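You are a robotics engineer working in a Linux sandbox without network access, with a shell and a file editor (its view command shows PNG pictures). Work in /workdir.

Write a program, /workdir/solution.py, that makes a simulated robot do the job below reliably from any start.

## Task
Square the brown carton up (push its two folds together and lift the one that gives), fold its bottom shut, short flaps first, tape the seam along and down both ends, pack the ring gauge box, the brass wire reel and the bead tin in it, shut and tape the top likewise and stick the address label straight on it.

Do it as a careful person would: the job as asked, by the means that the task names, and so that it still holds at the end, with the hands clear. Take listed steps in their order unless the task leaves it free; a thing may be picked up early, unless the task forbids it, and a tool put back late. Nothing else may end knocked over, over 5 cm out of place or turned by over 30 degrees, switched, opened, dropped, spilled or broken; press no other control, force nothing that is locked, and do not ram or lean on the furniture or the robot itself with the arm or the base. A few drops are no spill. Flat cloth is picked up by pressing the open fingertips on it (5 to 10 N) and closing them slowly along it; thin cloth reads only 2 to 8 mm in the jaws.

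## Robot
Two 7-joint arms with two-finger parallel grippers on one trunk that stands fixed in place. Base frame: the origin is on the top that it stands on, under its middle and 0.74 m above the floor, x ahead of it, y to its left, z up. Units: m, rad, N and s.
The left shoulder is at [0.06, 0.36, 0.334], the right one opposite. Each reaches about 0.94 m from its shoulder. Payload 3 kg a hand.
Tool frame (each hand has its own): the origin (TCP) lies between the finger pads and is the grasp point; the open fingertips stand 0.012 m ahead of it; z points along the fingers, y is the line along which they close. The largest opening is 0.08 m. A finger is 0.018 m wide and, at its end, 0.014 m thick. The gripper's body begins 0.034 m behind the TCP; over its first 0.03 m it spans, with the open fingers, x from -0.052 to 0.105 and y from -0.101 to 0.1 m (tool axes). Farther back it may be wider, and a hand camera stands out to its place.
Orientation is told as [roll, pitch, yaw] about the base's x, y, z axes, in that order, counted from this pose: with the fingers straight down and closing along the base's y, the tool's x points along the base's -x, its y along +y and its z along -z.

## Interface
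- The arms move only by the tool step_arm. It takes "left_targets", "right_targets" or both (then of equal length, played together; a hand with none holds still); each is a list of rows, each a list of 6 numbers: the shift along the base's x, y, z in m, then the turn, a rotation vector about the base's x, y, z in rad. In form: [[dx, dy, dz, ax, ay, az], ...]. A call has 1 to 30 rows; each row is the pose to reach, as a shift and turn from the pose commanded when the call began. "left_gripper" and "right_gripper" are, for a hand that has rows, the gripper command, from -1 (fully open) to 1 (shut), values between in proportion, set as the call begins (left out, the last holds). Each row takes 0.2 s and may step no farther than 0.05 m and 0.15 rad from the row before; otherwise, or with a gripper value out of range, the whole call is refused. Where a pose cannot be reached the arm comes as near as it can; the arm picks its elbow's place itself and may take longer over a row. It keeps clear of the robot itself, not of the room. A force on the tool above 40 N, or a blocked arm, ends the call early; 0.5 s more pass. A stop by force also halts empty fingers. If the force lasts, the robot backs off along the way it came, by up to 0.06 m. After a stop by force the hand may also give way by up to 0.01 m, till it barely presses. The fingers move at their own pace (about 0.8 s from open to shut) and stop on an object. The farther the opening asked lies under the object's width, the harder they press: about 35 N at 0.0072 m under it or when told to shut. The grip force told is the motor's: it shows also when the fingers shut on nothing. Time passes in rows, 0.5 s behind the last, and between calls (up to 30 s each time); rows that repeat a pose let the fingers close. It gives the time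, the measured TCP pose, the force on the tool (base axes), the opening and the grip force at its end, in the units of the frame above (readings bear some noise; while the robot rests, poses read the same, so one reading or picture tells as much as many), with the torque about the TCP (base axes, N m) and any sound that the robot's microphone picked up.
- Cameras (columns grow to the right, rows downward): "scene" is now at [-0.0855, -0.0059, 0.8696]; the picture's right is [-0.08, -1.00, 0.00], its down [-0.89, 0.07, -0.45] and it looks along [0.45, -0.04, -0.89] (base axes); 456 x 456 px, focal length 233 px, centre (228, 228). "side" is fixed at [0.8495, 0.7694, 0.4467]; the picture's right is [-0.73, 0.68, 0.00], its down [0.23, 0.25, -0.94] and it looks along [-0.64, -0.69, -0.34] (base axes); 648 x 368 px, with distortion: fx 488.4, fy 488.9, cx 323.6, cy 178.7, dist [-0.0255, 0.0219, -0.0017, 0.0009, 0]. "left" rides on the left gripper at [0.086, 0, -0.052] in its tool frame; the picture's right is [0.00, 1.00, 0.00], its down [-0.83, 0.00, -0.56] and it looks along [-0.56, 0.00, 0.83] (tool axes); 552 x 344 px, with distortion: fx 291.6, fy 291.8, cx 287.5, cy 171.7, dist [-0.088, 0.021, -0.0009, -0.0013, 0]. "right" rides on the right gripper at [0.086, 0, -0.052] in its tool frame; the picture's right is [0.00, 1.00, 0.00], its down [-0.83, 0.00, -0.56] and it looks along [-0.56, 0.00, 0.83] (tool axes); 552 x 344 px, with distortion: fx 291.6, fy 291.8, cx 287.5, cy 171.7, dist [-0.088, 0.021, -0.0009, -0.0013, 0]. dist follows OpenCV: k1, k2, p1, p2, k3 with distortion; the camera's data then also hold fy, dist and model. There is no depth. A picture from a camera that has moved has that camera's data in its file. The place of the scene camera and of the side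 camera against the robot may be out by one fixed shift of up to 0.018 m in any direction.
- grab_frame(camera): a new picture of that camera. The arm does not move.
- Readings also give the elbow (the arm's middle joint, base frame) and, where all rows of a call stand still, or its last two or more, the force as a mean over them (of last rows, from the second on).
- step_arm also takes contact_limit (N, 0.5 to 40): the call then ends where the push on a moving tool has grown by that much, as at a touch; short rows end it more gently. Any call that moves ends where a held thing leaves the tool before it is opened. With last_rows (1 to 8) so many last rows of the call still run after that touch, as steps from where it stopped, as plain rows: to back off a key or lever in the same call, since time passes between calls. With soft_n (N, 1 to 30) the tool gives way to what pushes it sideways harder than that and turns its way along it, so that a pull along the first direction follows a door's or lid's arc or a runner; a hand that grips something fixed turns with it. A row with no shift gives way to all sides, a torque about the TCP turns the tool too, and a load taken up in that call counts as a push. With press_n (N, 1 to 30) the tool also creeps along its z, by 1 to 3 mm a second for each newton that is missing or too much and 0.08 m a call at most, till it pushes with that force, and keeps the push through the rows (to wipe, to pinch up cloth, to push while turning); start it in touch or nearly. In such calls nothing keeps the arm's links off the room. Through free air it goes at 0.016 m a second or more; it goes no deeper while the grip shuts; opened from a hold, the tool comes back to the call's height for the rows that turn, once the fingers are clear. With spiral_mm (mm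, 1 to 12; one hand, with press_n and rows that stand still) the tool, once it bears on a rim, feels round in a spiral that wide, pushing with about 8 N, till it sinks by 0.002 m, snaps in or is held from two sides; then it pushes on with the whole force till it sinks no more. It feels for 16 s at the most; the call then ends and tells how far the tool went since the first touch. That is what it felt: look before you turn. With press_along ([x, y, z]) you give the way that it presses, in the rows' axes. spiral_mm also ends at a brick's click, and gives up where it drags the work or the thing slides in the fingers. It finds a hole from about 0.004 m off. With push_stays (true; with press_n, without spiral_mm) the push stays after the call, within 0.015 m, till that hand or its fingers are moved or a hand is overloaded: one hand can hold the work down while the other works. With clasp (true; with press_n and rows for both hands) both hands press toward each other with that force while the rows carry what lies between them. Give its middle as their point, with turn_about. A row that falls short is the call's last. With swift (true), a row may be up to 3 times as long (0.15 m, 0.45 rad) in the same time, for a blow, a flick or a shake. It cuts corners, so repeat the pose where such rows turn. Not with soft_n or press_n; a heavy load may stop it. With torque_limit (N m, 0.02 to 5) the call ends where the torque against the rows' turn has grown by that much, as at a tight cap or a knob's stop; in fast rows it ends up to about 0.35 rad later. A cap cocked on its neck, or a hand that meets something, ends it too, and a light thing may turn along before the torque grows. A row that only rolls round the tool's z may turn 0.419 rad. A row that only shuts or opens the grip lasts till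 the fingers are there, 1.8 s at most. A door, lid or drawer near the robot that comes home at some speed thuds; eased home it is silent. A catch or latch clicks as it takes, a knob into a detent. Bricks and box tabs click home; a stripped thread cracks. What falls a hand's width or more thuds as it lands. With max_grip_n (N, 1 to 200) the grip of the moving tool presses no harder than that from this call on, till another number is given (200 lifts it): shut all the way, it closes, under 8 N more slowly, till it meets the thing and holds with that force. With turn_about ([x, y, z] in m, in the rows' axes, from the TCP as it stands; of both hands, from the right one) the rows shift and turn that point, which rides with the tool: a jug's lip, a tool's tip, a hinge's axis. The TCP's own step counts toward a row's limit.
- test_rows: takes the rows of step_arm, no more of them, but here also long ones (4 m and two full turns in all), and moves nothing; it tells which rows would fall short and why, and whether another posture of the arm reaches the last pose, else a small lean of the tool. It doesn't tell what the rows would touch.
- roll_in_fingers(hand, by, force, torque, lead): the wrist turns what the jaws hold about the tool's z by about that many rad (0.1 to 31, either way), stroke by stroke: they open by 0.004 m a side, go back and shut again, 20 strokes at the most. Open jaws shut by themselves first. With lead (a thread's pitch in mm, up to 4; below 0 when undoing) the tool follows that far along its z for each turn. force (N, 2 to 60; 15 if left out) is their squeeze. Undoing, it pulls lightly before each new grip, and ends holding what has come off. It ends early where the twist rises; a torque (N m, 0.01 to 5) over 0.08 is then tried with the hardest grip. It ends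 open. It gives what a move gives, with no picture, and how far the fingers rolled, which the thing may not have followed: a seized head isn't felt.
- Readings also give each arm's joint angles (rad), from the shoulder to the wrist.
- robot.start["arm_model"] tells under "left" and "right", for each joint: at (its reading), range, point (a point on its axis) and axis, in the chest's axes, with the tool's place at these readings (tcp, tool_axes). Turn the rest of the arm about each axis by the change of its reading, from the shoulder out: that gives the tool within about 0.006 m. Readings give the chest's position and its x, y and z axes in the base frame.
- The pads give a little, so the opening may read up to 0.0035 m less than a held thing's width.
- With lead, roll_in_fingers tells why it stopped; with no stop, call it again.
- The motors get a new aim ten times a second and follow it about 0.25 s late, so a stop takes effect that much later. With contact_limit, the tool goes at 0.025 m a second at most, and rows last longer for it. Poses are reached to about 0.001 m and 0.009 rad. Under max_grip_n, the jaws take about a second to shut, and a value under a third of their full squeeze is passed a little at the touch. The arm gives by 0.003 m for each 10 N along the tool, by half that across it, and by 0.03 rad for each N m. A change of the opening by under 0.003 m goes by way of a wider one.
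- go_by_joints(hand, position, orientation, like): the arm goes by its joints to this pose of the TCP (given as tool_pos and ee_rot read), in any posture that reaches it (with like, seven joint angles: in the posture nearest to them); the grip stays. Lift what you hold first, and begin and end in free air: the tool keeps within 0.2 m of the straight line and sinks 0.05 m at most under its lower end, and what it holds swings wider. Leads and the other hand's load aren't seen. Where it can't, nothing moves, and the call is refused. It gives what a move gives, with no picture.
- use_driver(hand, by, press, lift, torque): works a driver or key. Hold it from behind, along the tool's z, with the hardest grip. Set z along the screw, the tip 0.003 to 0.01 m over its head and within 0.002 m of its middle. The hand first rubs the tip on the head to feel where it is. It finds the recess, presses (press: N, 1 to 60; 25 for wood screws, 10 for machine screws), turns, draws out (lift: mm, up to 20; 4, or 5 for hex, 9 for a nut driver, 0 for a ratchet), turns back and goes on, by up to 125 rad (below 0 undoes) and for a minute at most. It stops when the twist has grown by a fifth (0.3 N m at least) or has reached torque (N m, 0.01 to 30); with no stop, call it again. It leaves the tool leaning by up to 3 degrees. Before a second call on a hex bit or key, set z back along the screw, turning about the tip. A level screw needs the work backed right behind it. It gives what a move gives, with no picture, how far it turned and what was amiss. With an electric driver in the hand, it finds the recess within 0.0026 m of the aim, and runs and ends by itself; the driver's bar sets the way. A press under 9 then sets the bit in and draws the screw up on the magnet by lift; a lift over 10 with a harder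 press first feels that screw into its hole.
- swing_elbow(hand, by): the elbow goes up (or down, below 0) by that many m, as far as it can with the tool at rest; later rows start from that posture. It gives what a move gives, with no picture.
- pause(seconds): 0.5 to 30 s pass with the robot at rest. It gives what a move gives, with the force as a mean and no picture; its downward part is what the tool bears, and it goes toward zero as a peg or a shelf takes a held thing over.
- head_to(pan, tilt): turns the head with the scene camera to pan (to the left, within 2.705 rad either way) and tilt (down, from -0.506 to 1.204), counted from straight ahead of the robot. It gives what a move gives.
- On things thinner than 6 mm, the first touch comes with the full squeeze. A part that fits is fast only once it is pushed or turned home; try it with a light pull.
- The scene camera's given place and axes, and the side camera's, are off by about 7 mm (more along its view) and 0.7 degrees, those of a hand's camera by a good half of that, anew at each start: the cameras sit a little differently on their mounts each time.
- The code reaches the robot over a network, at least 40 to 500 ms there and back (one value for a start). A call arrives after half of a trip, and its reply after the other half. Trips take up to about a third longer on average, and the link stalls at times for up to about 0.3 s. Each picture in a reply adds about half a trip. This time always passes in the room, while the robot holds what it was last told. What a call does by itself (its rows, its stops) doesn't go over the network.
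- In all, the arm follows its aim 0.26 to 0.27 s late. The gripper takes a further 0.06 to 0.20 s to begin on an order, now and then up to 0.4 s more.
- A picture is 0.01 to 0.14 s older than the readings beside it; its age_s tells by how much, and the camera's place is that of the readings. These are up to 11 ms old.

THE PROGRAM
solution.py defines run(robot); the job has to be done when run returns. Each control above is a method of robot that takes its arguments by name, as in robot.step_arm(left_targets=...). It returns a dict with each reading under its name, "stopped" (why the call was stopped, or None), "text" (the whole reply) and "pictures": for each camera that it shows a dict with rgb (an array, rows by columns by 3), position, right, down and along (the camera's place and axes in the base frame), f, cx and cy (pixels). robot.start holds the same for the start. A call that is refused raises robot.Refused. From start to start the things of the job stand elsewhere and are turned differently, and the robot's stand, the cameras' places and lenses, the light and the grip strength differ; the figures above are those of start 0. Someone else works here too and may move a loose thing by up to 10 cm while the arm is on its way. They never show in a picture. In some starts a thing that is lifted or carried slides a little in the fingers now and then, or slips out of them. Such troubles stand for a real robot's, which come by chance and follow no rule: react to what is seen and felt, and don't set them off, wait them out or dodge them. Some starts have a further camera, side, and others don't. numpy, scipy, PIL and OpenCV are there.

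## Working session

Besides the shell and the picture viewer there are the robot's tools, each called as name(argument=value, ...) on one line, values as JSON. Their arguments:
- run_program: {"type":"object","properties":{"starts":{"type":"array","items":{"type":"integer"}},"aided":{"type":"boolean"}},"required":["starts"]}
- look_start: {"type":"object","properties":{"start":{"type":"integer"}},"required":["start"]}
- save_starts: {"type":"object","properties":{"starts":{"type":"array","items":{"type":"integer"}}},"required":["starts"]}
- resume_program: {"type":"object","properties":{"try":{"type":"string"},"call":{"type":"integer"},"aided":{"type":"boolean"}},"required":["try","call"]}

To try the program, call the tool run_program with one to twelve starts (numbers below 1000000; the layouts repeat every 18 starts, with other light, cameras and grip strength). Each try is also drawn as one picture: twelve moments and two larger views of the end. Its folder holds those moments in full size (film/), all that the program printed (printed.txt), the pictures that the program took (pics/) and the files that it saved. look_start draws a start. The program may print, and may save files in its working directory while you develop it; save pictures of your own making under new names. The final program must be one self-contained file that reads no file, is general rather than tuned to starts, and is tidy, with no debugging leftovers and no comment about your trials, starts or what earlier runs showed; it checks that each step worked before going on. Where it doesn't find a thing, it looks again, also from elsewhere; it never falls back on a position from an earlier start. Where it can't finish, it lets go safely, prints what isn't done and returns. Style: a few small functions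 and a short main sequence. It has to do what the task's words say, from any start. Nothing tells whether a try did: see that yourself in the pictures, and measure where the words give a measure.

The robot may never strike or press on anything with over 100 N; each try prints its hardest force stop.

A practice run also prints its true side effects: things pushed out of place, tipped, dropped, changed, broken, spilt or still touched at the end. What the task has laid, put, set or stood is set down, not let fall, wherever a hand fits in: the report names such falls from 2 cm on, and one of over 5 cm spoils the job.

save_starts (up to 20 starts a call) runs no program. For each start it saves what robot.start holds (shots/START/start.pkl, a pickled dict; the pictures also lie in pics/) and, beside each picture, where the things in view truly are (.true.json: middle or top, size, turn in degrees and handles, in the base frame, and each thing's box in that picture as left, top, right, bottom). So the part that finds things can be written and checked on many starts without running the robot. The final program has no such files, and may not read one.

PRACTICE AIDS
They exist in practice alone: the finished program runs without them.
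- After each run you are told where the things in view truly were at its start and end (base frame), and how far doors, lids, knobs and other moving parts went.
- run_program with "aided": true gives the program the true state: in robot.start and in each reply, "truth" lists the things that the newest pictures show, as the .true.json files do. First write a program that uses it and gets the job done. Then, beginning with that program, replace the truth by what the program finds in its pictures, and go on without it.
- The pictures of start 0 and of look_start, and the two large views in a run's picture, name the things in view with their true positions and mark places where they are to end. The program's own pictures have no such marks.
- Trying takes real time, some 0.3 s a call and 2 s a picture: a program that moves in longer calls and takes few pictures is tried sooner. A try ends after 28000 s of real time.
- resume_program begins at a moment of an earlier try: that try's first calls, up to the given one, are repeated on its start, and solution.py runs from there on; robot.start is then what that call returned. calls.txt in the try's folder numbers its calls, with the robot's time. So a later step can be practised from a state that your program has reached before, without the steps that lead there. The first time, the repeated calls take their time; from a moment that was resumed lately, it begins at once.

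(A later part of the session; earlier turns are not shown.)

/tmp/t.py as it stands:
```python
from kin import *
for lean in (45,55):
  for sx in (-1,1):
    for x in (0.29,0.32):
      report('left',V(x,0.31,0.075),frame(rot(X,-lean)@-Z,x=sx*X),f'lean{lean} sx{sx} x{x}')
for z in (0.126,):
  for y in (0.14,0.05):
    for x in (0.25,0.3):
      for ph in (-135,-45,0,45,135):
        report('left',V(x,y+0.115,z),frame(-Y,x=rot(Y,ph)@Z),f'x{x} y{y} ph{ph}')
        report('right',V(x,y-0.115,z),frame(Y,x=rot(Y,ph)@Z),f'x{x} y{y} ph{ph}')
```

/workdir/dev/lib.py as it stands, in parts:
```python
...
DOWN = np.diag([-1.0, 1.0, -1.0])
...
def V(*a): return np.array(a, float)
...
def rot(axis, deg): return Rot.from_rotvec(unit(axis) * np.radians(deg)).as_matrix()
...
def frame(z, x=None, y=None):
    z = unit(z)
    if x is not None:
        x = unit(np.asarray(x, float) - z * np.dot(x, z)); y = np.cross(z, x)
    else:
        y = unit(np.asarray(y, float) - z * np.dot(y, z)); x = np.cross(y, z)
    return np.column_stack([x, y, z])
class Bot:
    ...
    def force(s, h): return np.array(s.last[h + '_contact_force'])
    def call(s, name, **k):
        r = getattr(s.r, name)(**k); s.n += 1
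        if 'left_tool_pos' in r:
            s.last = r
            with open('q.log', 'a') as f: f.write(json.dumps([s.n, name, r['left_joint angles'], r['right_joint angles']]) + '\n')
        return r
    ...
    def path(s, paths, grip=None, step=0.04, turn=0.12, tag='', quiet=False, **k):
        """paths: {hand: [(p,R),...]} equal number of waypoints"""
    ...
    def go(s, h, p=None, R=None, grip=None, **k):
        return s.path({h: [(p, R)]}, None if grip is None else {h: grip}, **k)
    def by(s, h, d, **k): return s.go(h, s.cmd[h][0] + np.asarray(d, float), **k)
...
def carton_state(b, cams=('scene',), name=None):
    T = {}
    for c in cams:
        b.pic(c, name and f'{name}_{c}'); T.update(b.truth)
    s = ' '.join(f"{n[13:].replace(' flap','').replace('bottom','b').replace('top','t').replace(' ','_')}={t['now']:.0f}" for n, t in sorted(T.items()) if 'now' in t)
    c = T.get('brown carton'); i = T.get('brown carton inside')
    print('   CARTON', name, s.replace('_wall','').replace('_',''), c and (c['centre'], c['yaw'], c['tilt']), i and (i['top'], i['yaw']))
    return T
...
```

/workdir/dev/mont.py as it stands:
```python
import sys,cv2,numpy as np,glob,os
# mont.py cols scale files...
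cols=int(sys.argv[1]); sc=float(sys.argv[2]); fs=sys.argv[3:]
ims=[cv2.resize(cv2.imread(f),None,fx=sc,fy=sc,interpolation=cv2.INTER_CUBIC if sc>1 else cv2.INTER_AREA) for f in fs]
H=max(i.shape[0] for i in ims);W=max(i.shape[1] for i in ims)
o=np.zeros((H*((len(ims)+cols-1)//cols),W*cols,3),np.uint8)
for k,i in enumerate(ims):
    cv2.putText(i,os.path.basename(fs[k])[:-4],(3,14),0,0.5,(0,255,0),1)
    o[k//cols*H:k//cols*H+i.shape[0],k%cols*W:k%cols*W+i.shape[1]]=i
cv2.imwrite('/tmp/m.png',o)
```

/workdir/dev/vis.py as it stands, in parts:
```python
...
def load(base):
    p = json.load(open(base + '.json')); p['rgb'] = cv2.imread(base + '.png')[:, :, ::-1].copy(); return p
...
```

```bash
cd /workdir/dev; echo $PYTHONPATH; PYTHONPATH=$PYTHONPATH:/workdir/dev python /tmp/t.py
```

```text
lean45 sx-1 x0.29 left [-1.19  0.7   0.55  2.62 -2.58 -0.48  1.92] margin 0.09 gap 0.028 cam-base
lean45 sx-1 x0.32 left [-2.11  1.17  1.05  2.95 -1.12  0.65  0.22] margin 0.09 gap 0.058 cam-base
lean45 sx1 x0.29 left [-1.26  0.74  0.65  2.6  -2.72 -0.46 -1.07] margin 0.11 gap 0.078 box-base
lean45 sx1 x0.32 left [-2.11  1.17  1.05  2.95 -1.11  0.65 -2.92] margin 0.09 gap 0.067 l6-l2
lean55 sx-1 x0.29 left [-0.14  0.1  -0.16  2.95  1.22  1.01 -1.47] margin 0.09 gap 0.027 cam-base
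lean55 sx-1 x0.32 left [-0.88  0.17  0.58  2.88  1.15  0.92 -1.39] margin 0.16 gap 0.057 cam-base
lean55 sx1 x0.29 left [-0.23  0.1  -0.07  2.95  1.21  1.    1.67] margin 0.09 gap 0.045 l5b-l2
lean55 sx1 x0.32 left [-0.92  0.17  0.62  2.88  1.15  0.91  1.75] margin 0.16 gap 0.057 l5b-l2
x0.25 y0.14 ph-135 left [ 0.05  0.39 -0.45  2.9   1.18  1.69 -2.52] margin 0.14 gap 0.023 cam-base
x0.25 y0.14 ph-135 right [-0.8   1.37  1.12  2.67  1.97  0.49 -3.  ] margin 0.36 gap 0.054 l7b-table
x0.25 y0.14 ph-45 left [-0.28  0.35 -0.17  2.91  1.13  1.58 -0.91] margin 0.13 gap 0.016 hand-base
x0.25 y0.14 ph-45 right [-0.77  1.29  1.12  2.68  1.97  0.55 -1.39] margin 0.36 gap 0.074 l5b-l2
x0.25 y0.14 ph0 left [ 0.18  0.42 -0.56  2.89  1.2   1.74 -0.18] margin 0.15 gap -0.002 hand-base
x0.25 y0.14 ph0 right [-0.75  1.26  1.11  2.68  1.97  0.59 -0.58] margin 0.35 gap 0.061 hand-plate
x0.25 y0.14 ph45 left [ 0.03  0.39 -0.43  2.9   1.18  1.68  0.63] margin 0.14 gap 0.036 hand-base
x0.25 y0.14 ph45 right [-0.8   1.36  1.12  2.67  1.97  0.49  0.14] margin 0.37 gap 0.076 l5b-l2
x0.25 y0.14 ph135 left [ 1.    1.09 -1.08  2.85  1.45  2.49  2.  ] margin 0.08 gap 0.016 hand-base
x0.25 y0.14 ph135 right [-0.77  1.29  1.12  2.68  1.97  0.56  1.75] margin 0.32 gap 0.054 l7b-table
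x0.3 y0.14 ph-135 left [ 0.15  0.42 -0.49  2.79  1.26  1.75 -2.44] margin 0.25 gap 0.054 l7b-table
x0.3 y0.14 ph-135 right [-0.65  1.01  1.08  2.62  1.9   0.77 -2.68] margin 0.41 gap 0.054 l7b-table
x0.3 y0.14 ph-45 left [-0.23  0.37 -0.15  2.8   1.2   1.61 -0.83] margin 0.24 gap 0.064 hand-base
x0.3 y0.14 ph-45 right [-0.57  0.9   1.03  2.63  1.93  0.88 -1.07] margin 0.40 gap 0.078 l7-table
x0.3 y0.14 ph0 left [ 0.3   0.46 -0.62  2.78  1.29  1.82 -0.1 ] margin 0.25 gap 0.045 hand-base
x0.3 y0.14 ph0 right [-0.53  0.84  1.01  2.64  1.95  0.93 -0.26] margin 0.40 gap 0.078 l7-table
x0.3 y0.14 ph45 left [ 0.12  0.42 -0.47  2.79  1.25  1.74  0.71] margin 0.25 gap 0.068 l5b-l2
x0.3 y0.14 ph45 right [-0.64  1.    1.08  2.62  1.9   0.78  0.46] margin 0.41 gap 0.078 l7-table
x0.3 y0.14 ph135 left [-1.77  0.88  1.01  2.89  0.56  0.92 -3.49] margin 0.15 gap 0.038 l6-base
x0.3 y0.14 ph135 right [-0.87  1.5   1.19  2.58  1.82  0.31  1.84] margin 0.23 gap 0.054 l7b-table
x0.25 y0.05 ph-135 left [-1.16  0.59  0.89  2.98  1.29  1.07 -2.44] margin 0.06 gap 0.008 l5b-l2
x0.25 y0.05 ph-135 right [-0.07  0.38  0.42  2.91  1.91  1.47 -2.52] margin 0.13 gap 0.037 l5b-l2
x0.25 y0.05 ph-45 left [-0.89  0.46  0.71  2.97  1.38  1.25 -0.91] margin 0.07 gap 0.012 l6-l1
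x0.25 y0.05 ph-45 right [ 0.32  0.34  0.08  2.92  1.97  1.59 -0.91] margin 0.12 gap 0.038 l6-l1
x0.25 y0.05 ph0 left [-1.06  0.53  0.83  2.98  1.33  1.14 -0.1 ] margin 0.06 gap 0.010 l6-l1
x0.25 y0.05 ph0 right [ 0.51  0.34 -0.09  2.93  2.    1.65 -0.1 ] margin 0.11 gap 0.036 l6-l1
x0.25 y0.05 ph45 left [-1.17  0.6   0.9   2.98  1.28  1.06  0.71] margin 0.06 gap 0.008 l5b-l2
x0.25 y0.05 ph45 right [-0.04  0.38  0.39  2.91  1.92  1.48  0.63] margin 0.12 gap 0.038 l5b-l2
x0.25 y0.05 ph135 left [-1.39  1.54  0.64  2.56 -2.82 -0.53 -0.42] margin 0.05 gap -0.015 l6-table
x0.25 y0.05 ph135 right [-1.27  1.46  1.09  2.88  1.42  0.24  2.08] margin 0.00 gap 0.017 l5b-l2
x0.3 y0.05 ph-135 left [-1.06  0.58  0.87  2.86  1.32  1.12 -2.36] margin 0.17 gap 0.038 l5b-l2
x0.3 y0.05 ph-135 right [-0.2   0.42  0.49  2.8   1.83  1.39 -2.44] margin 0.23 gap 0.054 l7b-table
x0.3 y0.05 ph-45 left [-0.7   0.43  0.58  2.85  1.42  1.33 -0.83] margin 0.18 gap 0.052 l5b-l2
x0.3 y0.05 ph-45 right [ 0.26  0.36  0.08  2.81  1.9   1.55 -0.83] margin 0.22 gap 0.075 l6-l1
x0.3 y0.05 ph0 left [-0.94  0.51  0.78  2.86  1.36  1.21 -0.02] margin 0.18 gap 0.042 l5b-l2
x0.3 y0.05 ph0 right [-0.38  0.47  0.64  2.8   1.8   1.31 -0.1 ] margin 0.24 gap 0.056 l5b-l2
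x0.3 y0.05 ph45 left [-1.08  0.59  0.88  2.87  1.31  1.11  0.79] margin 0.17 gap 0.037 l5b-l2
x0.3 y0.05 ph45 right [-0.17  0.41  0.46  2.8   1.84  1.41  0.71] margin 0.23 gap 0.064 l5b-l2
x0.3 y0.05 ph135 left [-1.58  1.14  1.06  2.94  0.73  0.56 -3.57] margin 0.08 gap 0.017 l6-base
x0.3 y0.05 ph135 right [ 1.75  0.92 -1.02  2.91  2.57  2.28 -3.49] margin 0.13 gap 0.031 l6-base
```

```bash
cd /workdir; python -c "
import json;t=json.load(open('shots/7/pics/000_side.true.json'));
for x in (t if isinstance(t,list) else t.values()): print(x)
" | cut -c1-420 | head -30; ls shots/7/pics
```

```text
0.0
[{'name': 'brown carton', 'centre': [0.254, 0.135, 0.002], 'size': [0.21, 0.101, 0.004], 'yaw': 90.0, 'tilt': 0, 'foot_top_z': [0.0, 0.004], 'box': [281, 218, 324, 228]}, {'name': 'ring gauge box', 'centre': [0.279, -0.278, 0.019], 'size': [0.085, 0.045, 0.03], 'yaw': -148.0, 'tilt': 0, 'foot_top_z': [0.004, 0.034], 'box': [190, 269, 249, 302]}, {'name': 'brown carton inside', 'top': [0.299, 0.135, 0.079], 'size': [0
000_left.json
000_left.png
000_left.true.json
000_right.json
000_right.png
000_right.true.json
000_scene.json
000_scene.png
000_scene.true.json
000_side.json
000_side.png
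000_side.true.json
```

```bash
cd /workdir; python -c "
import json;t=json.load(open('shots/7/pics/000_scene.true.json'));
for x in list(t.values())[1]: print({k:v for k,v in x.items() if k!='box'})
" | cut -c1-330
```

```text
{'name': 'brown carton', 'centre': [0.254, 0.135, 0.002], 'size': [0.21, 0.101, 0.004], 'yaw': 90.0, 'tilt': 0, 'foot_top_z': [0.0, 0.004]}
{'name': 'ring gauge box', 'centre': [0.279, -0.278, 0.019], 'size': [0.085, 0.045, 0.03], 'yaw': -148.0, 'tilt': 0, 'foot_top_z': [0.004, 0.034]}
{'name': 'brown carton inside', 'top': [0.299, 0.135, 0.079], 'size': [0.198, 0.138], 'yaw': 90.0}
{'name': 'brass wire reel', 'centre': [0.27, -0.184, 0.017], 'size': [0.05, 0.05, 0.026], 'yaw': -148.0, 'tilt': 0, 'foot_top_z': [0.004, 0.03]}
{'name': 'bead tin', 'centre': [0.197, -0.229, 0.018], 'size': [0.047, 0.047, 0.028], 'yaw': -148.0, 'tilt': 0, 'foot_top_z': [0.004, 0.032]}
{'name': 'address label', 'centre': [0.08, -0.13, 0.075], 'size': [0.076, 0.114, 0.0], 'yaw': 90.0, 'tilt': 0, 'foot_top_z': [0.075, 0.076]}
{'name': 'brown carton front bottom flap', 'centre': [0.343, 0.135, 0.002], 'handles': [[0.373, 0.101, 0.002]], 'moves': 'turns', 'axis': [0.0, -1.0, 0.0], 'pivot': [0.305, 0.135, 0.002], 'now': 0.0, 'shut_open': [90.0, 0.0]}
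{'name': 'brown carton left bottom flap', 'centre': [0.339, 0.105, 0.008], 'handles': [[0.369, 0.129, 0.009]], 'moves': 'turns', 'axis': [0.0, 1.0, 0.03], 'pivot': [0.301, 0.105, 0.008], 'now': 0.0, 'shut_open': [90.0, 0.0]}
{'name': 'brown carton back bottom flap', 'centre': [0.343, 0.285, 0.011], 'handles': [[0.373, 0.319, 0.011]], 'moves': 'turns', 'axis': [0.0, 1.0, 0.0], 'pivot': [0.305, 0.285, 0.011], 'now': 0.0, 'shut_open': [90.0, 0.0]}
{'name': 'brown carton left wall', 'centre': [0.254, 0.105, 0.008], 'moves': 'turns', 'axis': [1.0, 0.0, 0.0], 'pivot': [0.254, 0.18, 0.009], 'now': 2.0, 'shut_open': [90.0, 0.0]}
```

```bash
cd /workdir; cat > solution.py <<'E'
import sys; sys.path.insert(0,'/workdir/dev')
from lib import *
def run(robot):
    b=Bot(robot)
    T=carton_state(b,('side','scene')); f=T['brown carton back bottom flap']; H=V(*f['pivot'])
    def hand(p): return frame(rot(Y,90-p)@-Z,x=Y)
    G=H+0.055*V(np.cos(.61),0,np.sin(.61))
    b.path({'left':[(V(0.48,H[1]+0.03,0.25),hand(35)),(G+V(0.07,0,0),None)],'right':[(V(0.45,-0.25,0.3),None)]*2},grip={'left':0.08,'right':0.04})
    b.go('left',G,step=0.02)
    b.path({'left':[(None,None)]*5},grip={'left':0.0})
    carton_state(b,('side',),'g')
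    h=H[2]; P=V(H[0]-0.176,H[1],0); W=[]
    for ph in range(10,91,10):
        Pp=P+V((0.33-P[0])*ph/90,-0.06*ph/90,0.01*min(1,ph/30)); p=max(35,ph)
        W.append((Pp+rot(Y,-ph)@V(0.176,0,h)+rot(Y,-p)@V(0.055,0,0),hand(p)))
    b.path({'left':W[:5]},step=0.015); carton_state(b,('side',),'h')
    b.path({'left':W[5:]},step=0.015); carton_state(b,('side',),'i')
    b.by('left',V(0,0,-0.009),step=0.003)
    b.path({'left':[(None,None)]*3},grip={'left':0.04})
    b.by('left',V(0,0,0.08))
    T=carton_state(b,('side','scene','left'),'j')
    for n,t in T.items():
        if 'carton' in n: print({k:v for k,v in t.items() if k in ('name','centre','yaw','tilt','axis','pivot')})
E
```

```text
(no output)
```

resume_program(try="011_start7", call=26, aided=true)

```text
start 7: the program ran to its end; ended at 88 s after 16 calls; force stops 2, the hardest at 42 N; side effects: none; picture: runs/012_start7/film.png
truly, at the start (base frame, m): brown carton middle [0.254, 0.135, 0.002], turned 90.0 degrees; ring gauge box middle [0.279, -0.278, 0.019], turned -148.0 degrees; brown carton inside top [0.299, 0.135, 0.079], turned 90.0 degrees; brass wire reel middle [0.27, -0.184, 0.017], turned -148.0 degrees; bead tin middle [0.197, -0.229, 0.018], turned -148.0 degrees; address label middle [0.08, -0.13, 0.075], turned 90.0 degrees; brown carton front bottom flap middle [0.343, 0.135, 0.002], turned to 0.0 degrees (shut 90.0, open 0.0); brown carton left bottom flap middle [0.339, 0.105, 0.008], turned to 0.0 degrees (shut 90.0, open 0.0); brown carton back bottom flap middle [0.343, 0.285, 0.011], turned to 0.0 degrees (shut 90.0, open 0.0); brown carton left wall middle [0.254, 0.105, 0.008], turned to 2.0 degrees (shut 90.0, open 0.0)
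truly, at the end (base frame, m): brown carton middle [0.292, -0.003, 0.127], turned 88.0 degrees; ring gauge box middle [0.279, -0.278, 0.019], turned -148.0 degrees; brown carton inside top [0.215, -0.001, 0.171], turned 88.0 degrees; brass wire reel middle [0.27, -0.184, 0.017], turned -148.0 degrees; bead tin middle [0.197, -0.229, 0.018], turned -148.0 degrees; address label middle [0.08, -0.13, 0.075], turned 90.0 degrees; brown carton back bottom flap middle [0.243, 0.141, 0.215], turned to -5.2 degrees (shut 90.0, open 0.0); brown carton right bottom flap middle [0.275, 0.174, 0.211], turned to -0.1 degrees (shut 90.0, open 0.0); brown carton back wall middle [0.247, 0.141, 0.127], turned to 162.2 degrees (shut 90.0, open 0.0); brown carton right wall middle [0.275, 0.175, 0.127], turned to 17.8 degrees (shut 90.0, open 0.0); brown carton front bottom flap middle [0.292, -0.003, 0.215], turned to 0.1 degrees (shut 90.0, open 0.0); brown carton left bottom flap middle [0.264, -0.037, 0.211], turned to 0.0 degrees (shut 90.0, open 0.0); brown carton left wall middle [0.264, -0.037, 0.127], turned to 17.8 degrees (shut 90.0, open 0.0); brown carton right top flap middle [0.274, 0.174, 0.042], turned to 1.2 degrees (shut 90.0, open 0.0); brown carton back top flap middle [0.246, 0.141, 0.038], turned to -0.9 degrees (shut 90.0, open 0.0); brown carton front top flap middle [0.291, -0.003, 0.038], turned to 1.1 degrees (shut 90.0, open 0.0)
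truly, parts that move: brown carton front bottom flap turns from 90 (shut) to 0 (open) degrees: 0 at the start, 0 to 0.1 on the way, 0.1 at the end; brown carton left bottom flap turns from 90 (shut) to 0 (open) degrees: 0 at the start, 0 to 0 on the way, 0 at the end; brown carton back bottom flap turns from 90 (shut) to 0 (open) degrees: 0 at the start, -13.6 to 0 on the way, -5.2 at the end; brown carton left wall turns from 90 (shut) to 0 (open) degrees: 2 at the start, 2 to 75.7 on the way, 17.8 at the end; brown carton front top flap turns from 90 (shut) to 0 (open) degrees: 0 at the start, 0 to 8.6 on the way, 1.1 at the end; brown carton left top flap turns from 90 (shut) to 0 (open) degrees: 0 at the start, -1.6 to 0 on the way, -1.3 at the end; brown carton back wall turns from 90 (shut) to 0 (open) degrees: 178 at the start, 104.4 to 178 on the way, 162.2 at the end; brown carton back top flap turns from 90 (shut) to 0 (open) degrees: 0 at the start, -10.8 to 0 on the way, -0.9 at the end
 2.4 0.3 1.5 -1.3]  
   CARTON h backb=-5 backt=-1 back=150 frontb=0 frontt=1 leftb=0 left=30 rightb=-0 rightt=1 right=30 ([0.33, 0.038, 0.095], 93.0, 45) ([0.307, 0.041, 0.181], 93.0)
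[9]  L p=[0.2587 0.1577 0.2488] r=[0.0 0.01 -1.57] F=[-0.6 2.9 18.6] T=[0.43 0.1 0.12] o=0.0031 q=[0.5 -0.8 0.4 3.0 0.3 1.0 -1.0]  
   CARTON i backb=-8 backt=-6 back=168 frontb=0 frontt=4 leftb=0 left=12 rightb=-0 rightt=1 right=12 ([0.288, -0.001, 0.128], 91.0, 82) ([0.219, 0.0, 0.183], 91.0)
[11]  L p=[0.2601 0.1562 0.2469] r=[0.02 -0.0 -1.56] F=[0.6 4.1 36.0] T=[0.22 -0.03 0.31] o=0.0028 q=[0.5 -0.8 0.4 3.0 0.3 1.0 -1.0]  
[12]  L p=[0.2603 0.1552 0.2497] r=[0.02 -0.0 -1.56] F=[-0.2 0.0 0.2] T=[-0.02 0.01 -0.02] o=0.0398 q=[0.5 -0.8 0.4 3.0 0.3 1.0 -1.0]  
[13]  L p=[0.2573 0.1578 0.3123] r=[0.0 -0.0 -1.57] F=[-0.2 0.1 -0.3] T=[-0.02 0.01 0.0] o=0.0398 q=[0.5 -0.9 0.3 2.9 0.3 1.2 -1.0]  
   CARTON j backb=-5 backt=-1 back=162 frontb=0 frontt=1 leftb=0 left=18 rightb=-0 rightt=1 right=18 ([0.292, -0.003, 0.127], 88.0, 90) ([0.215, -0.001, 0.171], 88.0)
{'name': 'brown carton', 'centre': [0.292, -0.003, 0.127], 'yaw': 88.0, 'tilt': 90}
{'name': 'brown carton inside', 'yaw': 88.0}
{'name': 'brown carton back bottom flap', 'centre': [0.243, 0.141, 0.215], 'axis': [0.03, 1.0, 0.0], 'pivot': [0.247, 0.141, 0.177]}
{'name': 'brown carton right bottom flap', 'centre': [0.275, 0.174, 0.211], 'axis': [0.28, -0.96, 0.0], 'pivot': [0.275, 0.174, 0.173]}
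{'name': 'brown carton back wall', 'centre': [0.247, 0.141, 0.127], 'axis': [0.0, 0.0, 1.0], 'pivot': [0.252, 0.246, 0.127]}
{'name': 'brown carton right wall', 'centre': [0.275, 0.175, 0.127], 'axis': [0.0, 0.0, 1.0], 'pivot': [0.294, 0.102, 0.127]}
{'name': 'brown carton front bottom flap', 'centre': [0.292, -0.003, 0.215], 'axis': [-0.03, -1.0, 0.0], 'pivot': [0.292, -0.003, 0.177]}
{'name': 'brown carton left bottom flap', 'centre': [0.264, -0.037, 0.211], 'axis': [-0.28, 0.96, 0.0], 'pivot': [0.264, -0.037, 0.173]}
{'name': 'brown carton left wall', 'centre': [0.264, -0.037, 0.127], 'axis': [0.0, 0.0, 1.0], 'pivot': [0.245, 0.036, 0.127]}
{'name': 'brown carton right top flap', 'centre': [0.274, 0.174, 0.042], 'axis': [-0.28, 0.96, 0.0], 'pivot': [0.275, 0.174, 0.08]}
{'name': 'brown carton back top flap', 'centre': [0.246, 0.141, 0.038], 'axis': [-0.03, -1.0, 0.0], 'pivot': [0.247, 0.141, 0.076]}
{'name': 'brown carton front top flap', 'centre': [0.291, -0.003, 0.038], 'axis': [0.03, 1.0, 0.0], 'pivot': [0.292, -0.003, 0.076]}
```

```bash
cd /workdir; head -12 runs/012_start7/printed.txt; python dev/mont.py 2 0.9 runs/012_start7/{g,h,i,j}_side.png
```

```text
   CARTON None backb=0 backt=0 back=154 frontb=0 frontt=0 leftb=0 leftt=0 left=26 rightb=-0 rightt=-0 ([0.29, 0.083, 0.002], 90.0, 0) ([0.335, 0.083, 0.079], 90.0)
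[3]  L p=[0.4561 0.218 0.104] r=[-0.96 0.0 -1.57] F=[-0.5 0.3 0.2] T=[-0.03 -0.01 -0.02] o=0.0795 q=[0.2 0.6 0.1 1.9 0.2 1.6 -1.4]  
[3]  R p=[0.4493 -0.2499 0.3004] r=[-0.0 -0.07 1.56] F=[-0.5 -0.1 0.3] T=[0.02 0.0 0.0] o=0.0401 q=[-0.1 -0.4 0.4 2.6 0.3 1.0 -1.5]  
[4]  L p=[0.386 0.2184 0.1036] r=[-0.96 0.0 -1.57] F=[-0.1 0.7 -0.4] T=[0.0 0.0 0.01] o=0.0795 q=[0.2 0.4 0.1 2.2 0.2 1.4 -1.4]  
[5]  L p=[0.3853 0.2184 0.1044] r=[-0.96 0.0 -1.57] F=[-0.2 0.1 -0.2] T=[0.0 0.25 -0.05] o=0.0026 q=[0.2 0.4 0.1 2.2 0.2 1.4 -1.4]  
   CARTON g backb=-14 backt=-1 back=178 frontb=0 frontt=2 leftb=0 leftt=-2 left=2 rightb=-0 rightt=1 ([0.29, 0.053, 0.045], 93.0, 20) ([0.307, 0.057, 0.132], 93.0)
[7]  L p=[0.3499 0.1846 0.2332] r=[-0.7 -0.0 -1.57] F=[-0.2 0.3 -0.5] T=[0.07 -0.05 0.0] o=0.0025 q=[0.2 -0.1 0.2 2.4 0.3 1.5 -1.3]  
   CARTON h backb=-5 backt=-1 back=150 frontb=0 frontt=1 leftb=0 left=30 rightb=-0 rightt=1 right=30 ([0.33, 0.038, 0.095], 93.0, 45) ([0.307, 0.041, 0.181], 93.0)
[9]  L p=[0.2587 0.1577 0.2488] r=[0.0 0.01 -1.57] F=[-0.6 2.9 18.6] T=[0.43 0.1 0.12] o=0.0031 q=[0.5 -0.8 0.4 3.0 0.3 1.0 -1.0]  
   CARTON i backb=-8 backt=-6 back=168 frontb=0 frontt=4 leftb=0 left=12 rightb=-0 rightt=1 right=12 ([0.288, -0.001, 0.128], 91.0, 82) ([0.219, 0.0, 0.183], 91.0)
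[11]  L p=[0.2601 0.1562 0.2469] r=[0.02 -0.0 -1.56] F=[0.6 4.1 36.0] T=[0.22 -0.03 0.31] o=0.0028 q=[0.5 -0.8 0.4 3.0 0.3 1.0 -1.0]  
[12]  L p=[0.2603 0.1552 0.2497] r=[0.02 -0.0 -1.56] F=[-0.2 0.0 0.2] T=[-0.02 0.01 -0.02] o=0.0398 q=[0.5 -0.8 0.4 3.0 0.3 1.0 -1.0]  
```

View /tmp/m.png

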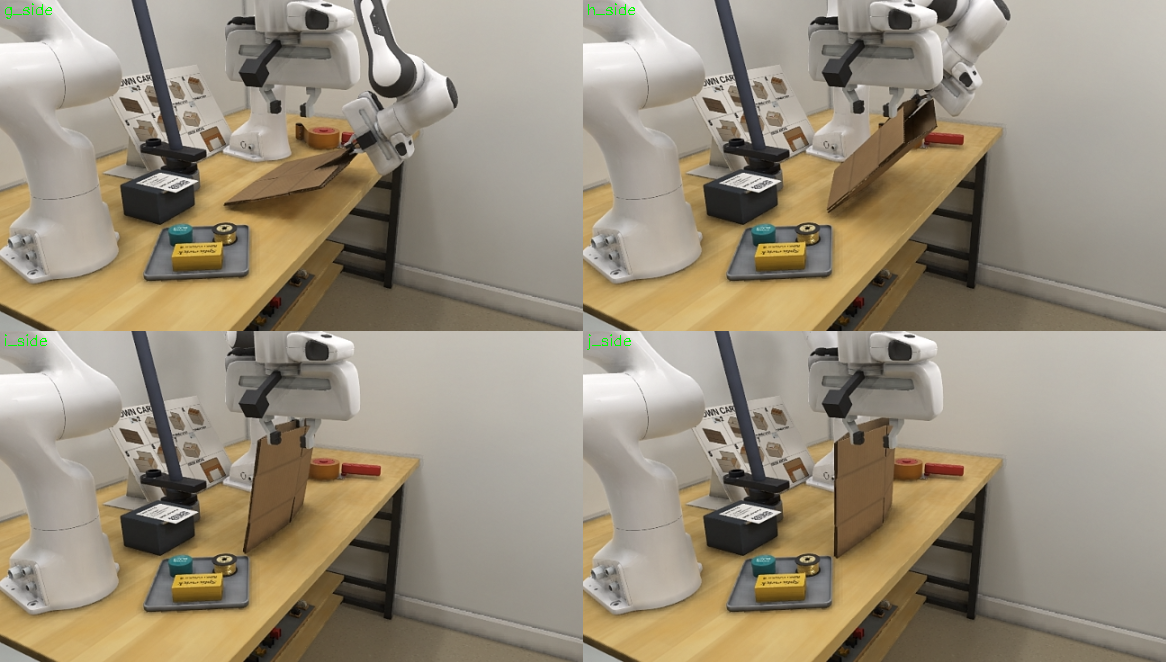

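```bash
cd /workdir; cat > dev/crop.py <<'E'
import sys,cv2,numpy as np
# crop.py x0 y0 x1 y1 scale cols files...
x0,y0,x1,y1=map(int,sys.argv[1:5]); sc=float(sys.argv[5]); cols=int(sys.argv[6]); fs=sys.argv[7:]
ims=[cv2.resize(cv2.imread(f)[y0:y1,x0:x1],None,fx=sc,fy=sc,interpolation=cv2.INTER_CUBIC) for f in fs]
H,W=ims[0].shape[:2]; o=np.zeros((H*((len(ims)+cols-1)//cols),W*cols,3),np.uint8)
for k,i in enumerate(ims):
    cv2.putText(i,fs[k].split('/')[-1][:-4],(3,14),0,0.5,(0,255,0),1); o[k//cols*H:k//cols*H+H,k%cols*W:k%cols*W+W]=i
cv2.imwrite('/tmp/m.png',o)
E
python dev/crop.py 240 80 460 240 2.6 2 runs/012_start7/{g,h}_side.png
```

```text
(no output)
```

View /tmp/m.png

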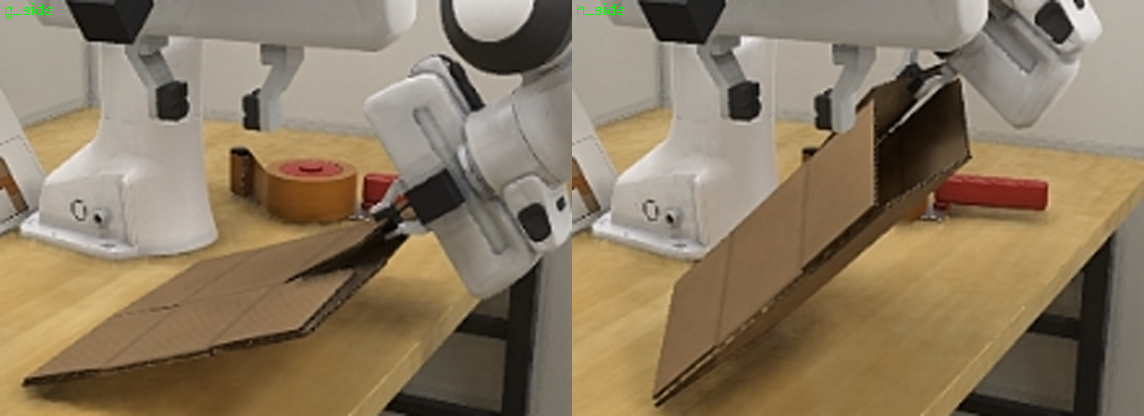

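```bash
cd /workdir
cat > solution.py <<'E'
import sys; sys.path.insert(0,'/workdir/dev')
from lib import *
def poses(c,psi,th,o=0.03,be=6,z=0.0):
    el=rot(Z,psi)@X; es=rot(Z,th)@el; out={}
    for h,s in (('left',1),('right',-1)):
        n=s*np.cross(es,Z); up=np.cos(np.radians(be))*Z+np.sin(np.radians(be))*n
        out[h]=(c+s*(0.105*el-o*es)+0.002*n+V(0,0,0.173+z)+0.063*up, frame(-up,x=es))
    return out
def state(b,name):
    T=carton_state(b,('scene','side','left'),name)
    l=T['brown carton left bottom flap']; r=T['brown carton right bottom flap']
    c=(V(*l['pivot'])+V(*r['pivot']))/2; c[2]=0
    th=T['brown carton left wall']['now'] if 'brown carton left wall' in T else T['brown carton right wall']['now'] if 'brown carton right wall' in T else 180-T['brown carton back wall']['now']
    d=V(*r['pivot'])-V(*l['pivot']); psi=np.degrees(np.arctan2(d[1],d[0]))
    print('state',c,psi,th); return c,psi,th
def go(b,seq,**k): return b.path({h:[s[h] for s in seq] for h in ('left','right')},**k)
def torque(b,c,psi,th):
    P=poses(c,psi,th); Q=poses(c,psi,th+1); t=0
    for h in P: t+=b.last[h+'_torque'][2]+b.force(h)@(Q[h][0]-P[h][0])*57.3
    return t
def run(robot):
    b=Bot(robot); C=V(0.31,0.01,0)
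    for top in (120,160):
        c,psi,th=state(b,f's{top}')
        if top==120: b.path({'right':[(V(0.4,-0.2,0.32),DOWN),poses(c,psi,th,z=0.07,be=0)['right']],'left':[(None,None),poses(c,psi,th,z=0.07,be=0)['left']]},grip={'left':0.022,'right':0.022})
        else: go(b,[poses(c,psi,th,z=0.07,be=0)],grip={'left':0.03,'right':0.03},quiet=True)
        go(b,[poses(c,psi,th,be=0)],step=0.01,quiet=True)
        go(b,[poses(c,psi,th,be=0)]*4,grip={'left':0,'right':0})
        go(b,[poses(C,90,th,z=0.01)],quiet=True)
        for a in list(np.arange(np.ceil(th/20)*20+20,top+1,20))+list(np.arange(top-10,20,-10)):
            go(b,[poses(C,90,(a+th)/2,z=0.01)]+[poses(C,90,a,z=0.01)]*3,quiet=True)
            t=torque(b,C,90,a); print(a,round(t,2),end=' '); carton_state(b,('scene',))
            if a<th and t>-0.02: th=a; break
            th=a
        go(b,[poses(C,90,th,z=0.002,be=0)])
        go(b,[poses(C,90,th,z=0.002,be=0)]*3+[poses(C,90,th,z=0.09,be=0)],grip={'left':0.04,'right':0.04},quiet=True)
    state(b,'e'); b.call('pause',seconds=20); state(b,None)
E
```

```text
(no output)
```

resume_program(try="012_start7", call=42, aided=true)

```text
start 7: the program ran to its end; ended at 189 s after 65 calls; force stops 1, the hardest at 40 N; side effects: none; picture: runs/013_start7/film.png
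truly, at the start (base frame, m): brown carton middle [0.254, 0.135, 0.002], turned 90.0 degrees; ring gauge box middle [0.279, -0.278, 0.019], turned -148.0 degrees; brown carton inside top [0.299, 0.135, 0.079], turned 90.0 degrees; brass wire reel middle [0.27, -0.184, 0.017], turned -148.0 degrees; bead tin middle [0.197, -0.229, 0.018], turned -148.0 degrees; address label middle [0.08, -0.13, 0.075], turned 90.0 degrees; brown carton front bottom flap middle [0.343, 0.135, 0.002], turned to 0.0 degrees (shut 90.0, open 0.0); brown carton left bottom flap middle [0.339, 0.105, 0.008], turned to 0.0 degrees (shut 90.0, open 0.0); brown carton back bottom flap middle [0.343, 0.285, 0.011], turned to 0.0 degrees (shut 90.0, open 0.0); brown carton left wall middle [0.254, 0.105, 0.008], turned to 2.0 degrees (shut 90.0, open 0.0)
truly, at the end (base frame, m): brown carton middle [0.384, 0.024, 0.127], turned 92.0 degrees; ring gauge box middle [0.283, -0.295, 0.019], turned -153.0 degrees; brown carton inside top [0.308, 0.021, 0.171], turned 92.0 degrees; brass wire reel middle [0.282, -0.2, 0.017], turned -153.0 degrees; bead tin middle [0.206, -0.239, 0.018], turned -153.0 degrees; address label middle [0.08, -0.13, 0.075], turned 90.0 degrees; brown carton left bottom flap middle [0.312, -0.095, 0.211], turned to 0.1 degrees (shut 90.0, open 0.0); brown carton right bottom flap middle [0.305, 0.118, 0.211], turned to -0.4 degrees (shut 90.0, open 0.0); brown carton front bottom flap middle [0.384, 0.024, 0.215], turned to 0.1 degrees (shut 90.0, open 0.0); brown carton back bottom flap middle [0.229, -0.001, 0.215], turned to -5.2 degrees (shut 90.0, open 0.0); brown carton left wall middle [0.312, -0.095, 0.127], turned to 97.3 degrees (shut 90.0, open 0.0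); brown carton right wall middle [0.305, 0.118, 0.127], turned to 97.3 degrees (shut 90.0, open 0.0); brown carton back wall middle [0.233, -0.001, 0.127], turned to 82.7 degrees (shut 90.0, open 0.0); brown carton left top flap middle [0.312, -0.096, 0.042], turned to -1.0 degrees (shut 90.0, open 0.0); brown carton right top flap middle [0.305, 0.118, 0.042], turned to 1.0 degrees (shut 90.0, open 0.0); brown carton front top flap middle [0.384, 0.024, 0.038], turned to 1.0 degrees (shut 90.0, open 0.0)
truly, parts that move: brown carton front bottom flap turns from 90 (shut) to 0 (open) degrees: 0 at the start, 0 to 0.1 on the way, 0.1 at the end; brown carton left bottom flap turns from 90 (shut) to 0 (open) degrees: 0 at the start, -6.8 to 0.1 on the way, 0.1 at the end; brown carton back bottom flap turns from 90 (shut) to 0 (open) degrees: 0 at the start, -13.6 to 0 on the way, -5.2 at the end; brown carton left wall turns from 90 (shut) to 0 (open) degrees: 2 at the start, 2 to 135 on the way, 97.3 at the end; brown carton back wall turns from 90 (shut) to 0 (open) degrees: 153.8 at the start, 45 to 177.6 on the way, 82.7 at the end; brown carton right bottom flap turns from 90 (shut) to 0 (open) degrees: -0 at the start, -6.2 to -0 on the way, -0.4 at the end; brown carton right wall turns from 90 (shut) to 0 (open) degrees: 26.2 at the start, 2.4 to 135 on the way, 97.3 at the end; brown carton left top flap turns from 90 (shut) to 0 (open) degrees: 0 at the start, -1.1 to 0 on the way, -1 at the end
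.0 -0.12    CARTON None backb=-5 backt=-1 back=81 frontb=0 leftb=-6 leftt=-1 left=99 rightb=-6 rightt=1 right=99 ([0.386, 0.023, 0.137], 91.0, 90) ([0.309, 0.022, 0.181], 91.0)
120.0 -0.18    CARTON None backb=-5 backt=-1 back=61 frontb=0 leftb=-6 leftt=-1 left=119 rightb=-6 rightt=1 right=119 ([0.377, 0.047, 0.137], 91.0, 90) ([0.3, 0.047, 0.181], 91.0)
140.0 -0.98    CARTON None backb=-5 backt=-1 back=45 frontb=0 leftb=-6 leftt=-1 left=135 rightb=-5 rightt=1 right=135 ([0.363, 0.064, 0.138], 92.0, 90) ([0.286, 0.062, 0.182], 92.0)
160.0 -1.42    CARTON None backb=-5 backt=-1 back=45 frontb=0 leftb=-5 leftt=-1 left=135 rightb=-6 rightt=1 right=135 ([0.358, 0.069, 0.137], 97.0, 90) ([0.282, 0.06, 0.182], 97.0)
150 -1.02    CARTON None backb=-5 backt=-1 back=45 frontb=0 leftb=-5 leftt=-1 left=135 rightb=-6 rightt=1 right=135 ([0.361, 0.067, 0.137], 95.0, 90) ([0.285, 0.061, 0.182], 95.0)
140 -0.82    CARTON None backb=-5 backt=-0 back=45 frontb=0 leftb=-4 leftt=-1 left=135 rightb=-5 rightt=1 right=135 ([0.363, 0.065, 0.137], 93.0, 90) ([0.286, 0.062, 0.181], 93.0)
130 -0.17    CARTON None backb=-5 backt=-0 back=52 frontb=0 leftb=-4 leftt=-1 left=128 rightb=-6 rightt=1 right=128 ([0.369, 0.058, 0.136], 92.0, 90) ([0.293, 0.056, 0.182], 92.0)
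120 -0.09    CARTON None backb=-5 backt=-0 back=61 frontb=0 leftb=-5 leftt=-1 left=119 rightb=-6 rightt=1 right=119 ([0.376, 0.047, 0.136], 91.0, 90) ([0.3, 0.046, 0.181], 91.0)
110 -0.08    CARTON None backb=-5 backt=-0 back=71 frontb=0 leftb=-6 leftt=-1 left=109 rightb=-6 rightt=1 right=109 ([0.382, 0.036, 0.136], 91.0, 90) ([0.305, 0.034, 0.181], 91.0)
100 -0.01    CARTON None backb=-5 backt=-0 back=81 frontb=0 leftb=-5 leftt=-1 left=99 rightb=-6 rightt=1 right=99 ([0.385, 0.023, 0.136], 91.0, 90) ([0.309, 0.022, 0.181], 91.0)
[57]  L p=[0.3401 0.1225 0.2382] r=[-0.0 -0.01 0.17] F=[-0.7 0.3 -0.2] T=[-0.03 -0.07 0.03] o=0.003 q=[0.5 -0.4 0.2 2.8 0.1 0.8 0.8]  
[57]  R p=[0.281 -0.1025 0.2371] r=[-0.01 0.0 0.18] F=[-0.1 -0.1 -0.3] T=[0.03 0.07 0.0] o=0.0032 q=[-0.1 -0.9 1.0 2.8 0.8 1.1 0.1]  
   CARTON e backb=-5 back=83 frontb=0 frontt=1 leftb=0 leftt=-1 left=97 rightb=-0 rightt=1 right=97 ([0.384, 0.024, 0.127], 92.0, 90) ([0.308, 0.021, 0.171], 92.0)
state [0.3085 0.0115 0.    ] 91.88228244301077 97.3
   CARTON None backb=-5 back=83 frontb=0 frontt=1 leftb=0 leftt=-1 left=97 rightb=-0 rightt=1 right=97 ([0.384, 0.024, 0.127], 92.0, 90) ([0.308, 0.021, 0.171], 92.0)
state [0.3085 0.0115 0.    ] 91.88228244301077 97.3
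```

```bash
cd /workdir; cut -c1-210 runs/013_start7/printed.txt | head -42 | sed 's/CARTON None.*left=/left=/'
```

```text
   CARTON s120 backb=-5 backt=-1 back=162 frontb=0 frontt=1 leftb=0 left=18 rightb=-0 rightt=1 right=18 ([0.292, -0.003, 0.127], 88.0, 90) ([0.215, -0.001, 0.171], 88.0)
state [0.2695 0.0685 0.    ] 87.01571785640662 17.8
[4]  R p=[0.2542 -0.0066 0.3056] r=[0.0 -0.0 -1.31] F=[-0.9 0.4 0.4] T=[0.01 0.0 0.03] o=0.022 q=[-0.3 -1.1 1.1 2.5 0.9 1.4 1.6]  
[4]  L p=[0.2851 0.1455 0.3056] r=[0.0 0.0 -1.31] F=[-0.4 0.2 -0.2] T=[0.0 0.0 -0.03] o=0.0217 q=[0.8 -0.7 -0.0 2.8 -0.0 1.1 -0.5]  
[6]  L p=[0.2854 0.1456 0.2362] r=[0.0 0.0 -1.31] F=[-0.7 -0.7 0.3] T=[-0.03 0.0 0.0] o=0.0032 q=[0.8 -0.6 -0.0 2.9 -0.0 0.8 -0.5]  
[6]  R p=[0.2544 -0.0077 0.2356] r=[0.0 -0.0 -1.31] F=[0.4 0.7 -0.1] T=[0.04 -0.01 0.08] o=0.0033 q=[-0.3 -1.1 1.3 2.6 1.1 1.3 1.6]  
40.0 -0.04    left=40 rightb=-6 rightt=1 right=40 ([0.36, -0.048, 0.136], 90.0, 90) ([0.283, -0.047, 0.181], 90.0)
60.0 -0.19    left=60 rightb=-6 rightt=1 right=60 ([0.376, -0.027, 0.136], 90.0, 90) ([0.3, -0.027, 0.181], 90.0)
80.0 -0.2    left=80 rightb=-6 rightt=1 right=80 ([0.386, -0.003, 0.136], 90.0, 90) ([0.309, -0.003, 0.181], 90.0)
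100.0 -0.15    left=100 rightb=-6 rightt=1 right=100 ([0.385, 0.024, 0.137], 90.0, 90) ([0.308, 0.024, 0.181], 90.0)
120.0 -0.22    left=120 rightb=-6 rightt=1 right=120 ([0.377, 0.048, 0.137], 90.0, 90) ([0.3, 0.048, 0.181], 90.0)
110 -0.11    left=110 rightb=-6 rightt=1 right=110 ([0.383, 0.036, 0.136], 90.0, 90) ([0.306, 0.036, 0.181], 90.0)
100 -0.13    left=100 rightb=-6 rightt=1 right=100 ([0.386, 0.023, 0.136], 90.0, 90) ([0.309, 0.024, 0.181], 90.0)
90 -0.09    left=90 rightb=-6 rightt=1 right=90 ([0.387, 0.01, 0.136], 90.0, 90) ([0.31, 0.011, 0.181], 90.0)
80 -0.06    left=80 rightb=-6 rightt=1 right=80 ([0.385, -0.002, 0.136], 90.0, 90) ([0.309, -0.002, 0.181], 90.0)
70 0.0    left=70 rightb=-6 rightt=1 right=70 ([0.383, -0.016, 0.136], 90.0, 90) ([0.306, -0.015, 0.181], 90.0)
[28]  L p=[0.3394 0.1076 0.2377] r=[-0.0 0.0 -0.35] F=[-0.6 -0.7 -0.2] T=[0.03 0.03 -0.04] o=0.0032 q=[0.6 -0.4 0.1 2.7 0.1 0.8 0.3] stopped in row 1 (right hand): passed its limit at 40 N 
[28]  R p=[0.2812 -0.0871 0.2395] r=[0.02 0.0 -0.35] F=[1.0 -0.2 -0.6] T=[0.03 -0.08 0.05] o=0.0033 q=[-0.2 -0.9 1.1 2.7 0.9 1.1 0.6] stopped in row 1 (right hand): passed its limit at 40 N 
   CARTON s160 backb=-5 back=110 frontb=0 frontt=1 leftb=-1 leftt=-1 left=70 rightb=-0 rightt=1 right=70 ([0.382, -0.017, 0.127], 90.0, 90) ([0.305, -0.017, 0.171], 90.0)
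state [0.3095 0.0085 0.    ] 89.73100770630352 70.0
[35]  L p=[0.3391 0.1062 0.2365] r=[-0.01 -0.0 -0.36] F=[0.3 2.3 0.9] T=[-0.4 0.13 -0.06] o=0.003 q=[0.6 -0.4 0.1 2.7 0.1 0.8 0.3]  
[35]  R p=[0.2798 -0.088 0.2355] r=[0.0 0.0 -0.35] F=[0.2 -3.2 -0.8] T=[0.42 -0.11 0.02] o=0.0032 q=[-0.2 -0.9 1.1 2.8 0.9 1.1 0.6]  
100.0 -0.12    left=99 rightb=-6 rightt=1 right=99 ([0.386, 0.023, 0.137], 91.0, 90) ([0.309, 0.022, 0.181], 91.0)
120.0 -0.18    left=119 rightb=-6 rightt=1 right=119 ([0.377, 0.047, 0.137], 91.0, 90) ([0.3, 0.047, 0.181], 91.0)
140.0 -0.98    left=135 rightb=-5 rightt=1 right=135 ([0.363, 0.064, 0.138], 92.0, 90) ([0.286, 0.062, 0.182], 92.0)
160.0 -1.42    left=135 rightb=-6 rightt=1 right=135 ([0.358, 0.069, 0.137], 97.0, 90) ([0.282, 0.06, 0.182], 97.0)
150 -1.02    left=135 rightb=-6 rightt=1 right=135 ([0.361, 0.067, 0.137], 95.0, 90) ([0.285, 0.061, 0.182], 95.0)
140 -0.82    left=135 rightb=-5 rightt=1 right=135 ([0.363, 0.065, 0.137], 93.0, 90) ([0.286, 0.062, 0.181], 93.0)
130 -0.17    left=128 rightb=-6 rightt=1 right=128 ([0.369, 0.058, 0.136], 92.0, 90) ([0.293, 0.056, 0.182], 92.0)
120 -0.09    left=119 rightb=-6 rightt=1 right=119 ([0.376, 0.047, 0.136], 91.0, 90) ([0.3, 0.046, 0.181], 91.0)
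110 -0.08    left=109 rightb=-6 rightt=1 right=109 ([0.382, 0.036, 0.136], 91.0, 90) ([0.305, 0.034, 0.181], 91.0)
100 -0.01    left=99 rightb=-6 rightt=1 right=99 ([0.385, 0.023, 0.136], 91.0, 90) ([0.309, 0.022, 0.181], 91.0)
[57]  L p=[0.3401 0.1225 0.2382] r=[-0.0 -0.01 0.17] F=[-0.7 0.3 -0.2] T=[-0.03 -0.07 0.03] o=0.003 q=[0.5 -0.4 0.2 2.8 0.1 0.8 0.8]  
[57]  R p=[0.281 -0.1025 0.2371] r=[-0.01 0.0 0.18] F=[-0.1 -0.1 -0.3] T=[0.03 0.07 0.0] o=0.0032 q=[-0.1 -0.9 1.0 2.8 0.8 1.1 0.1]  
   CARTON e backb=-5 back=83 frontb=0 frontt=1 leftb=0 leftt=-1 left=97 rightb=-0 rightt=1 right=97 ([0.384, 0.024, 0.127], 92.0, 90) ([0.308, 0.021, 0.171], 92.0)
state [0.3085 0.0115 0.    ] 91.88228244301077 97.3
   left=97 rightb=-0 rightt=1 right=97 ([0.384, 0.024, 0.127], 92.0, 90) ([0.308, 0.021, 0.171], 92.0)
state [0.3085 0.0115 0.    ] 91.88228244301077 97.3
```

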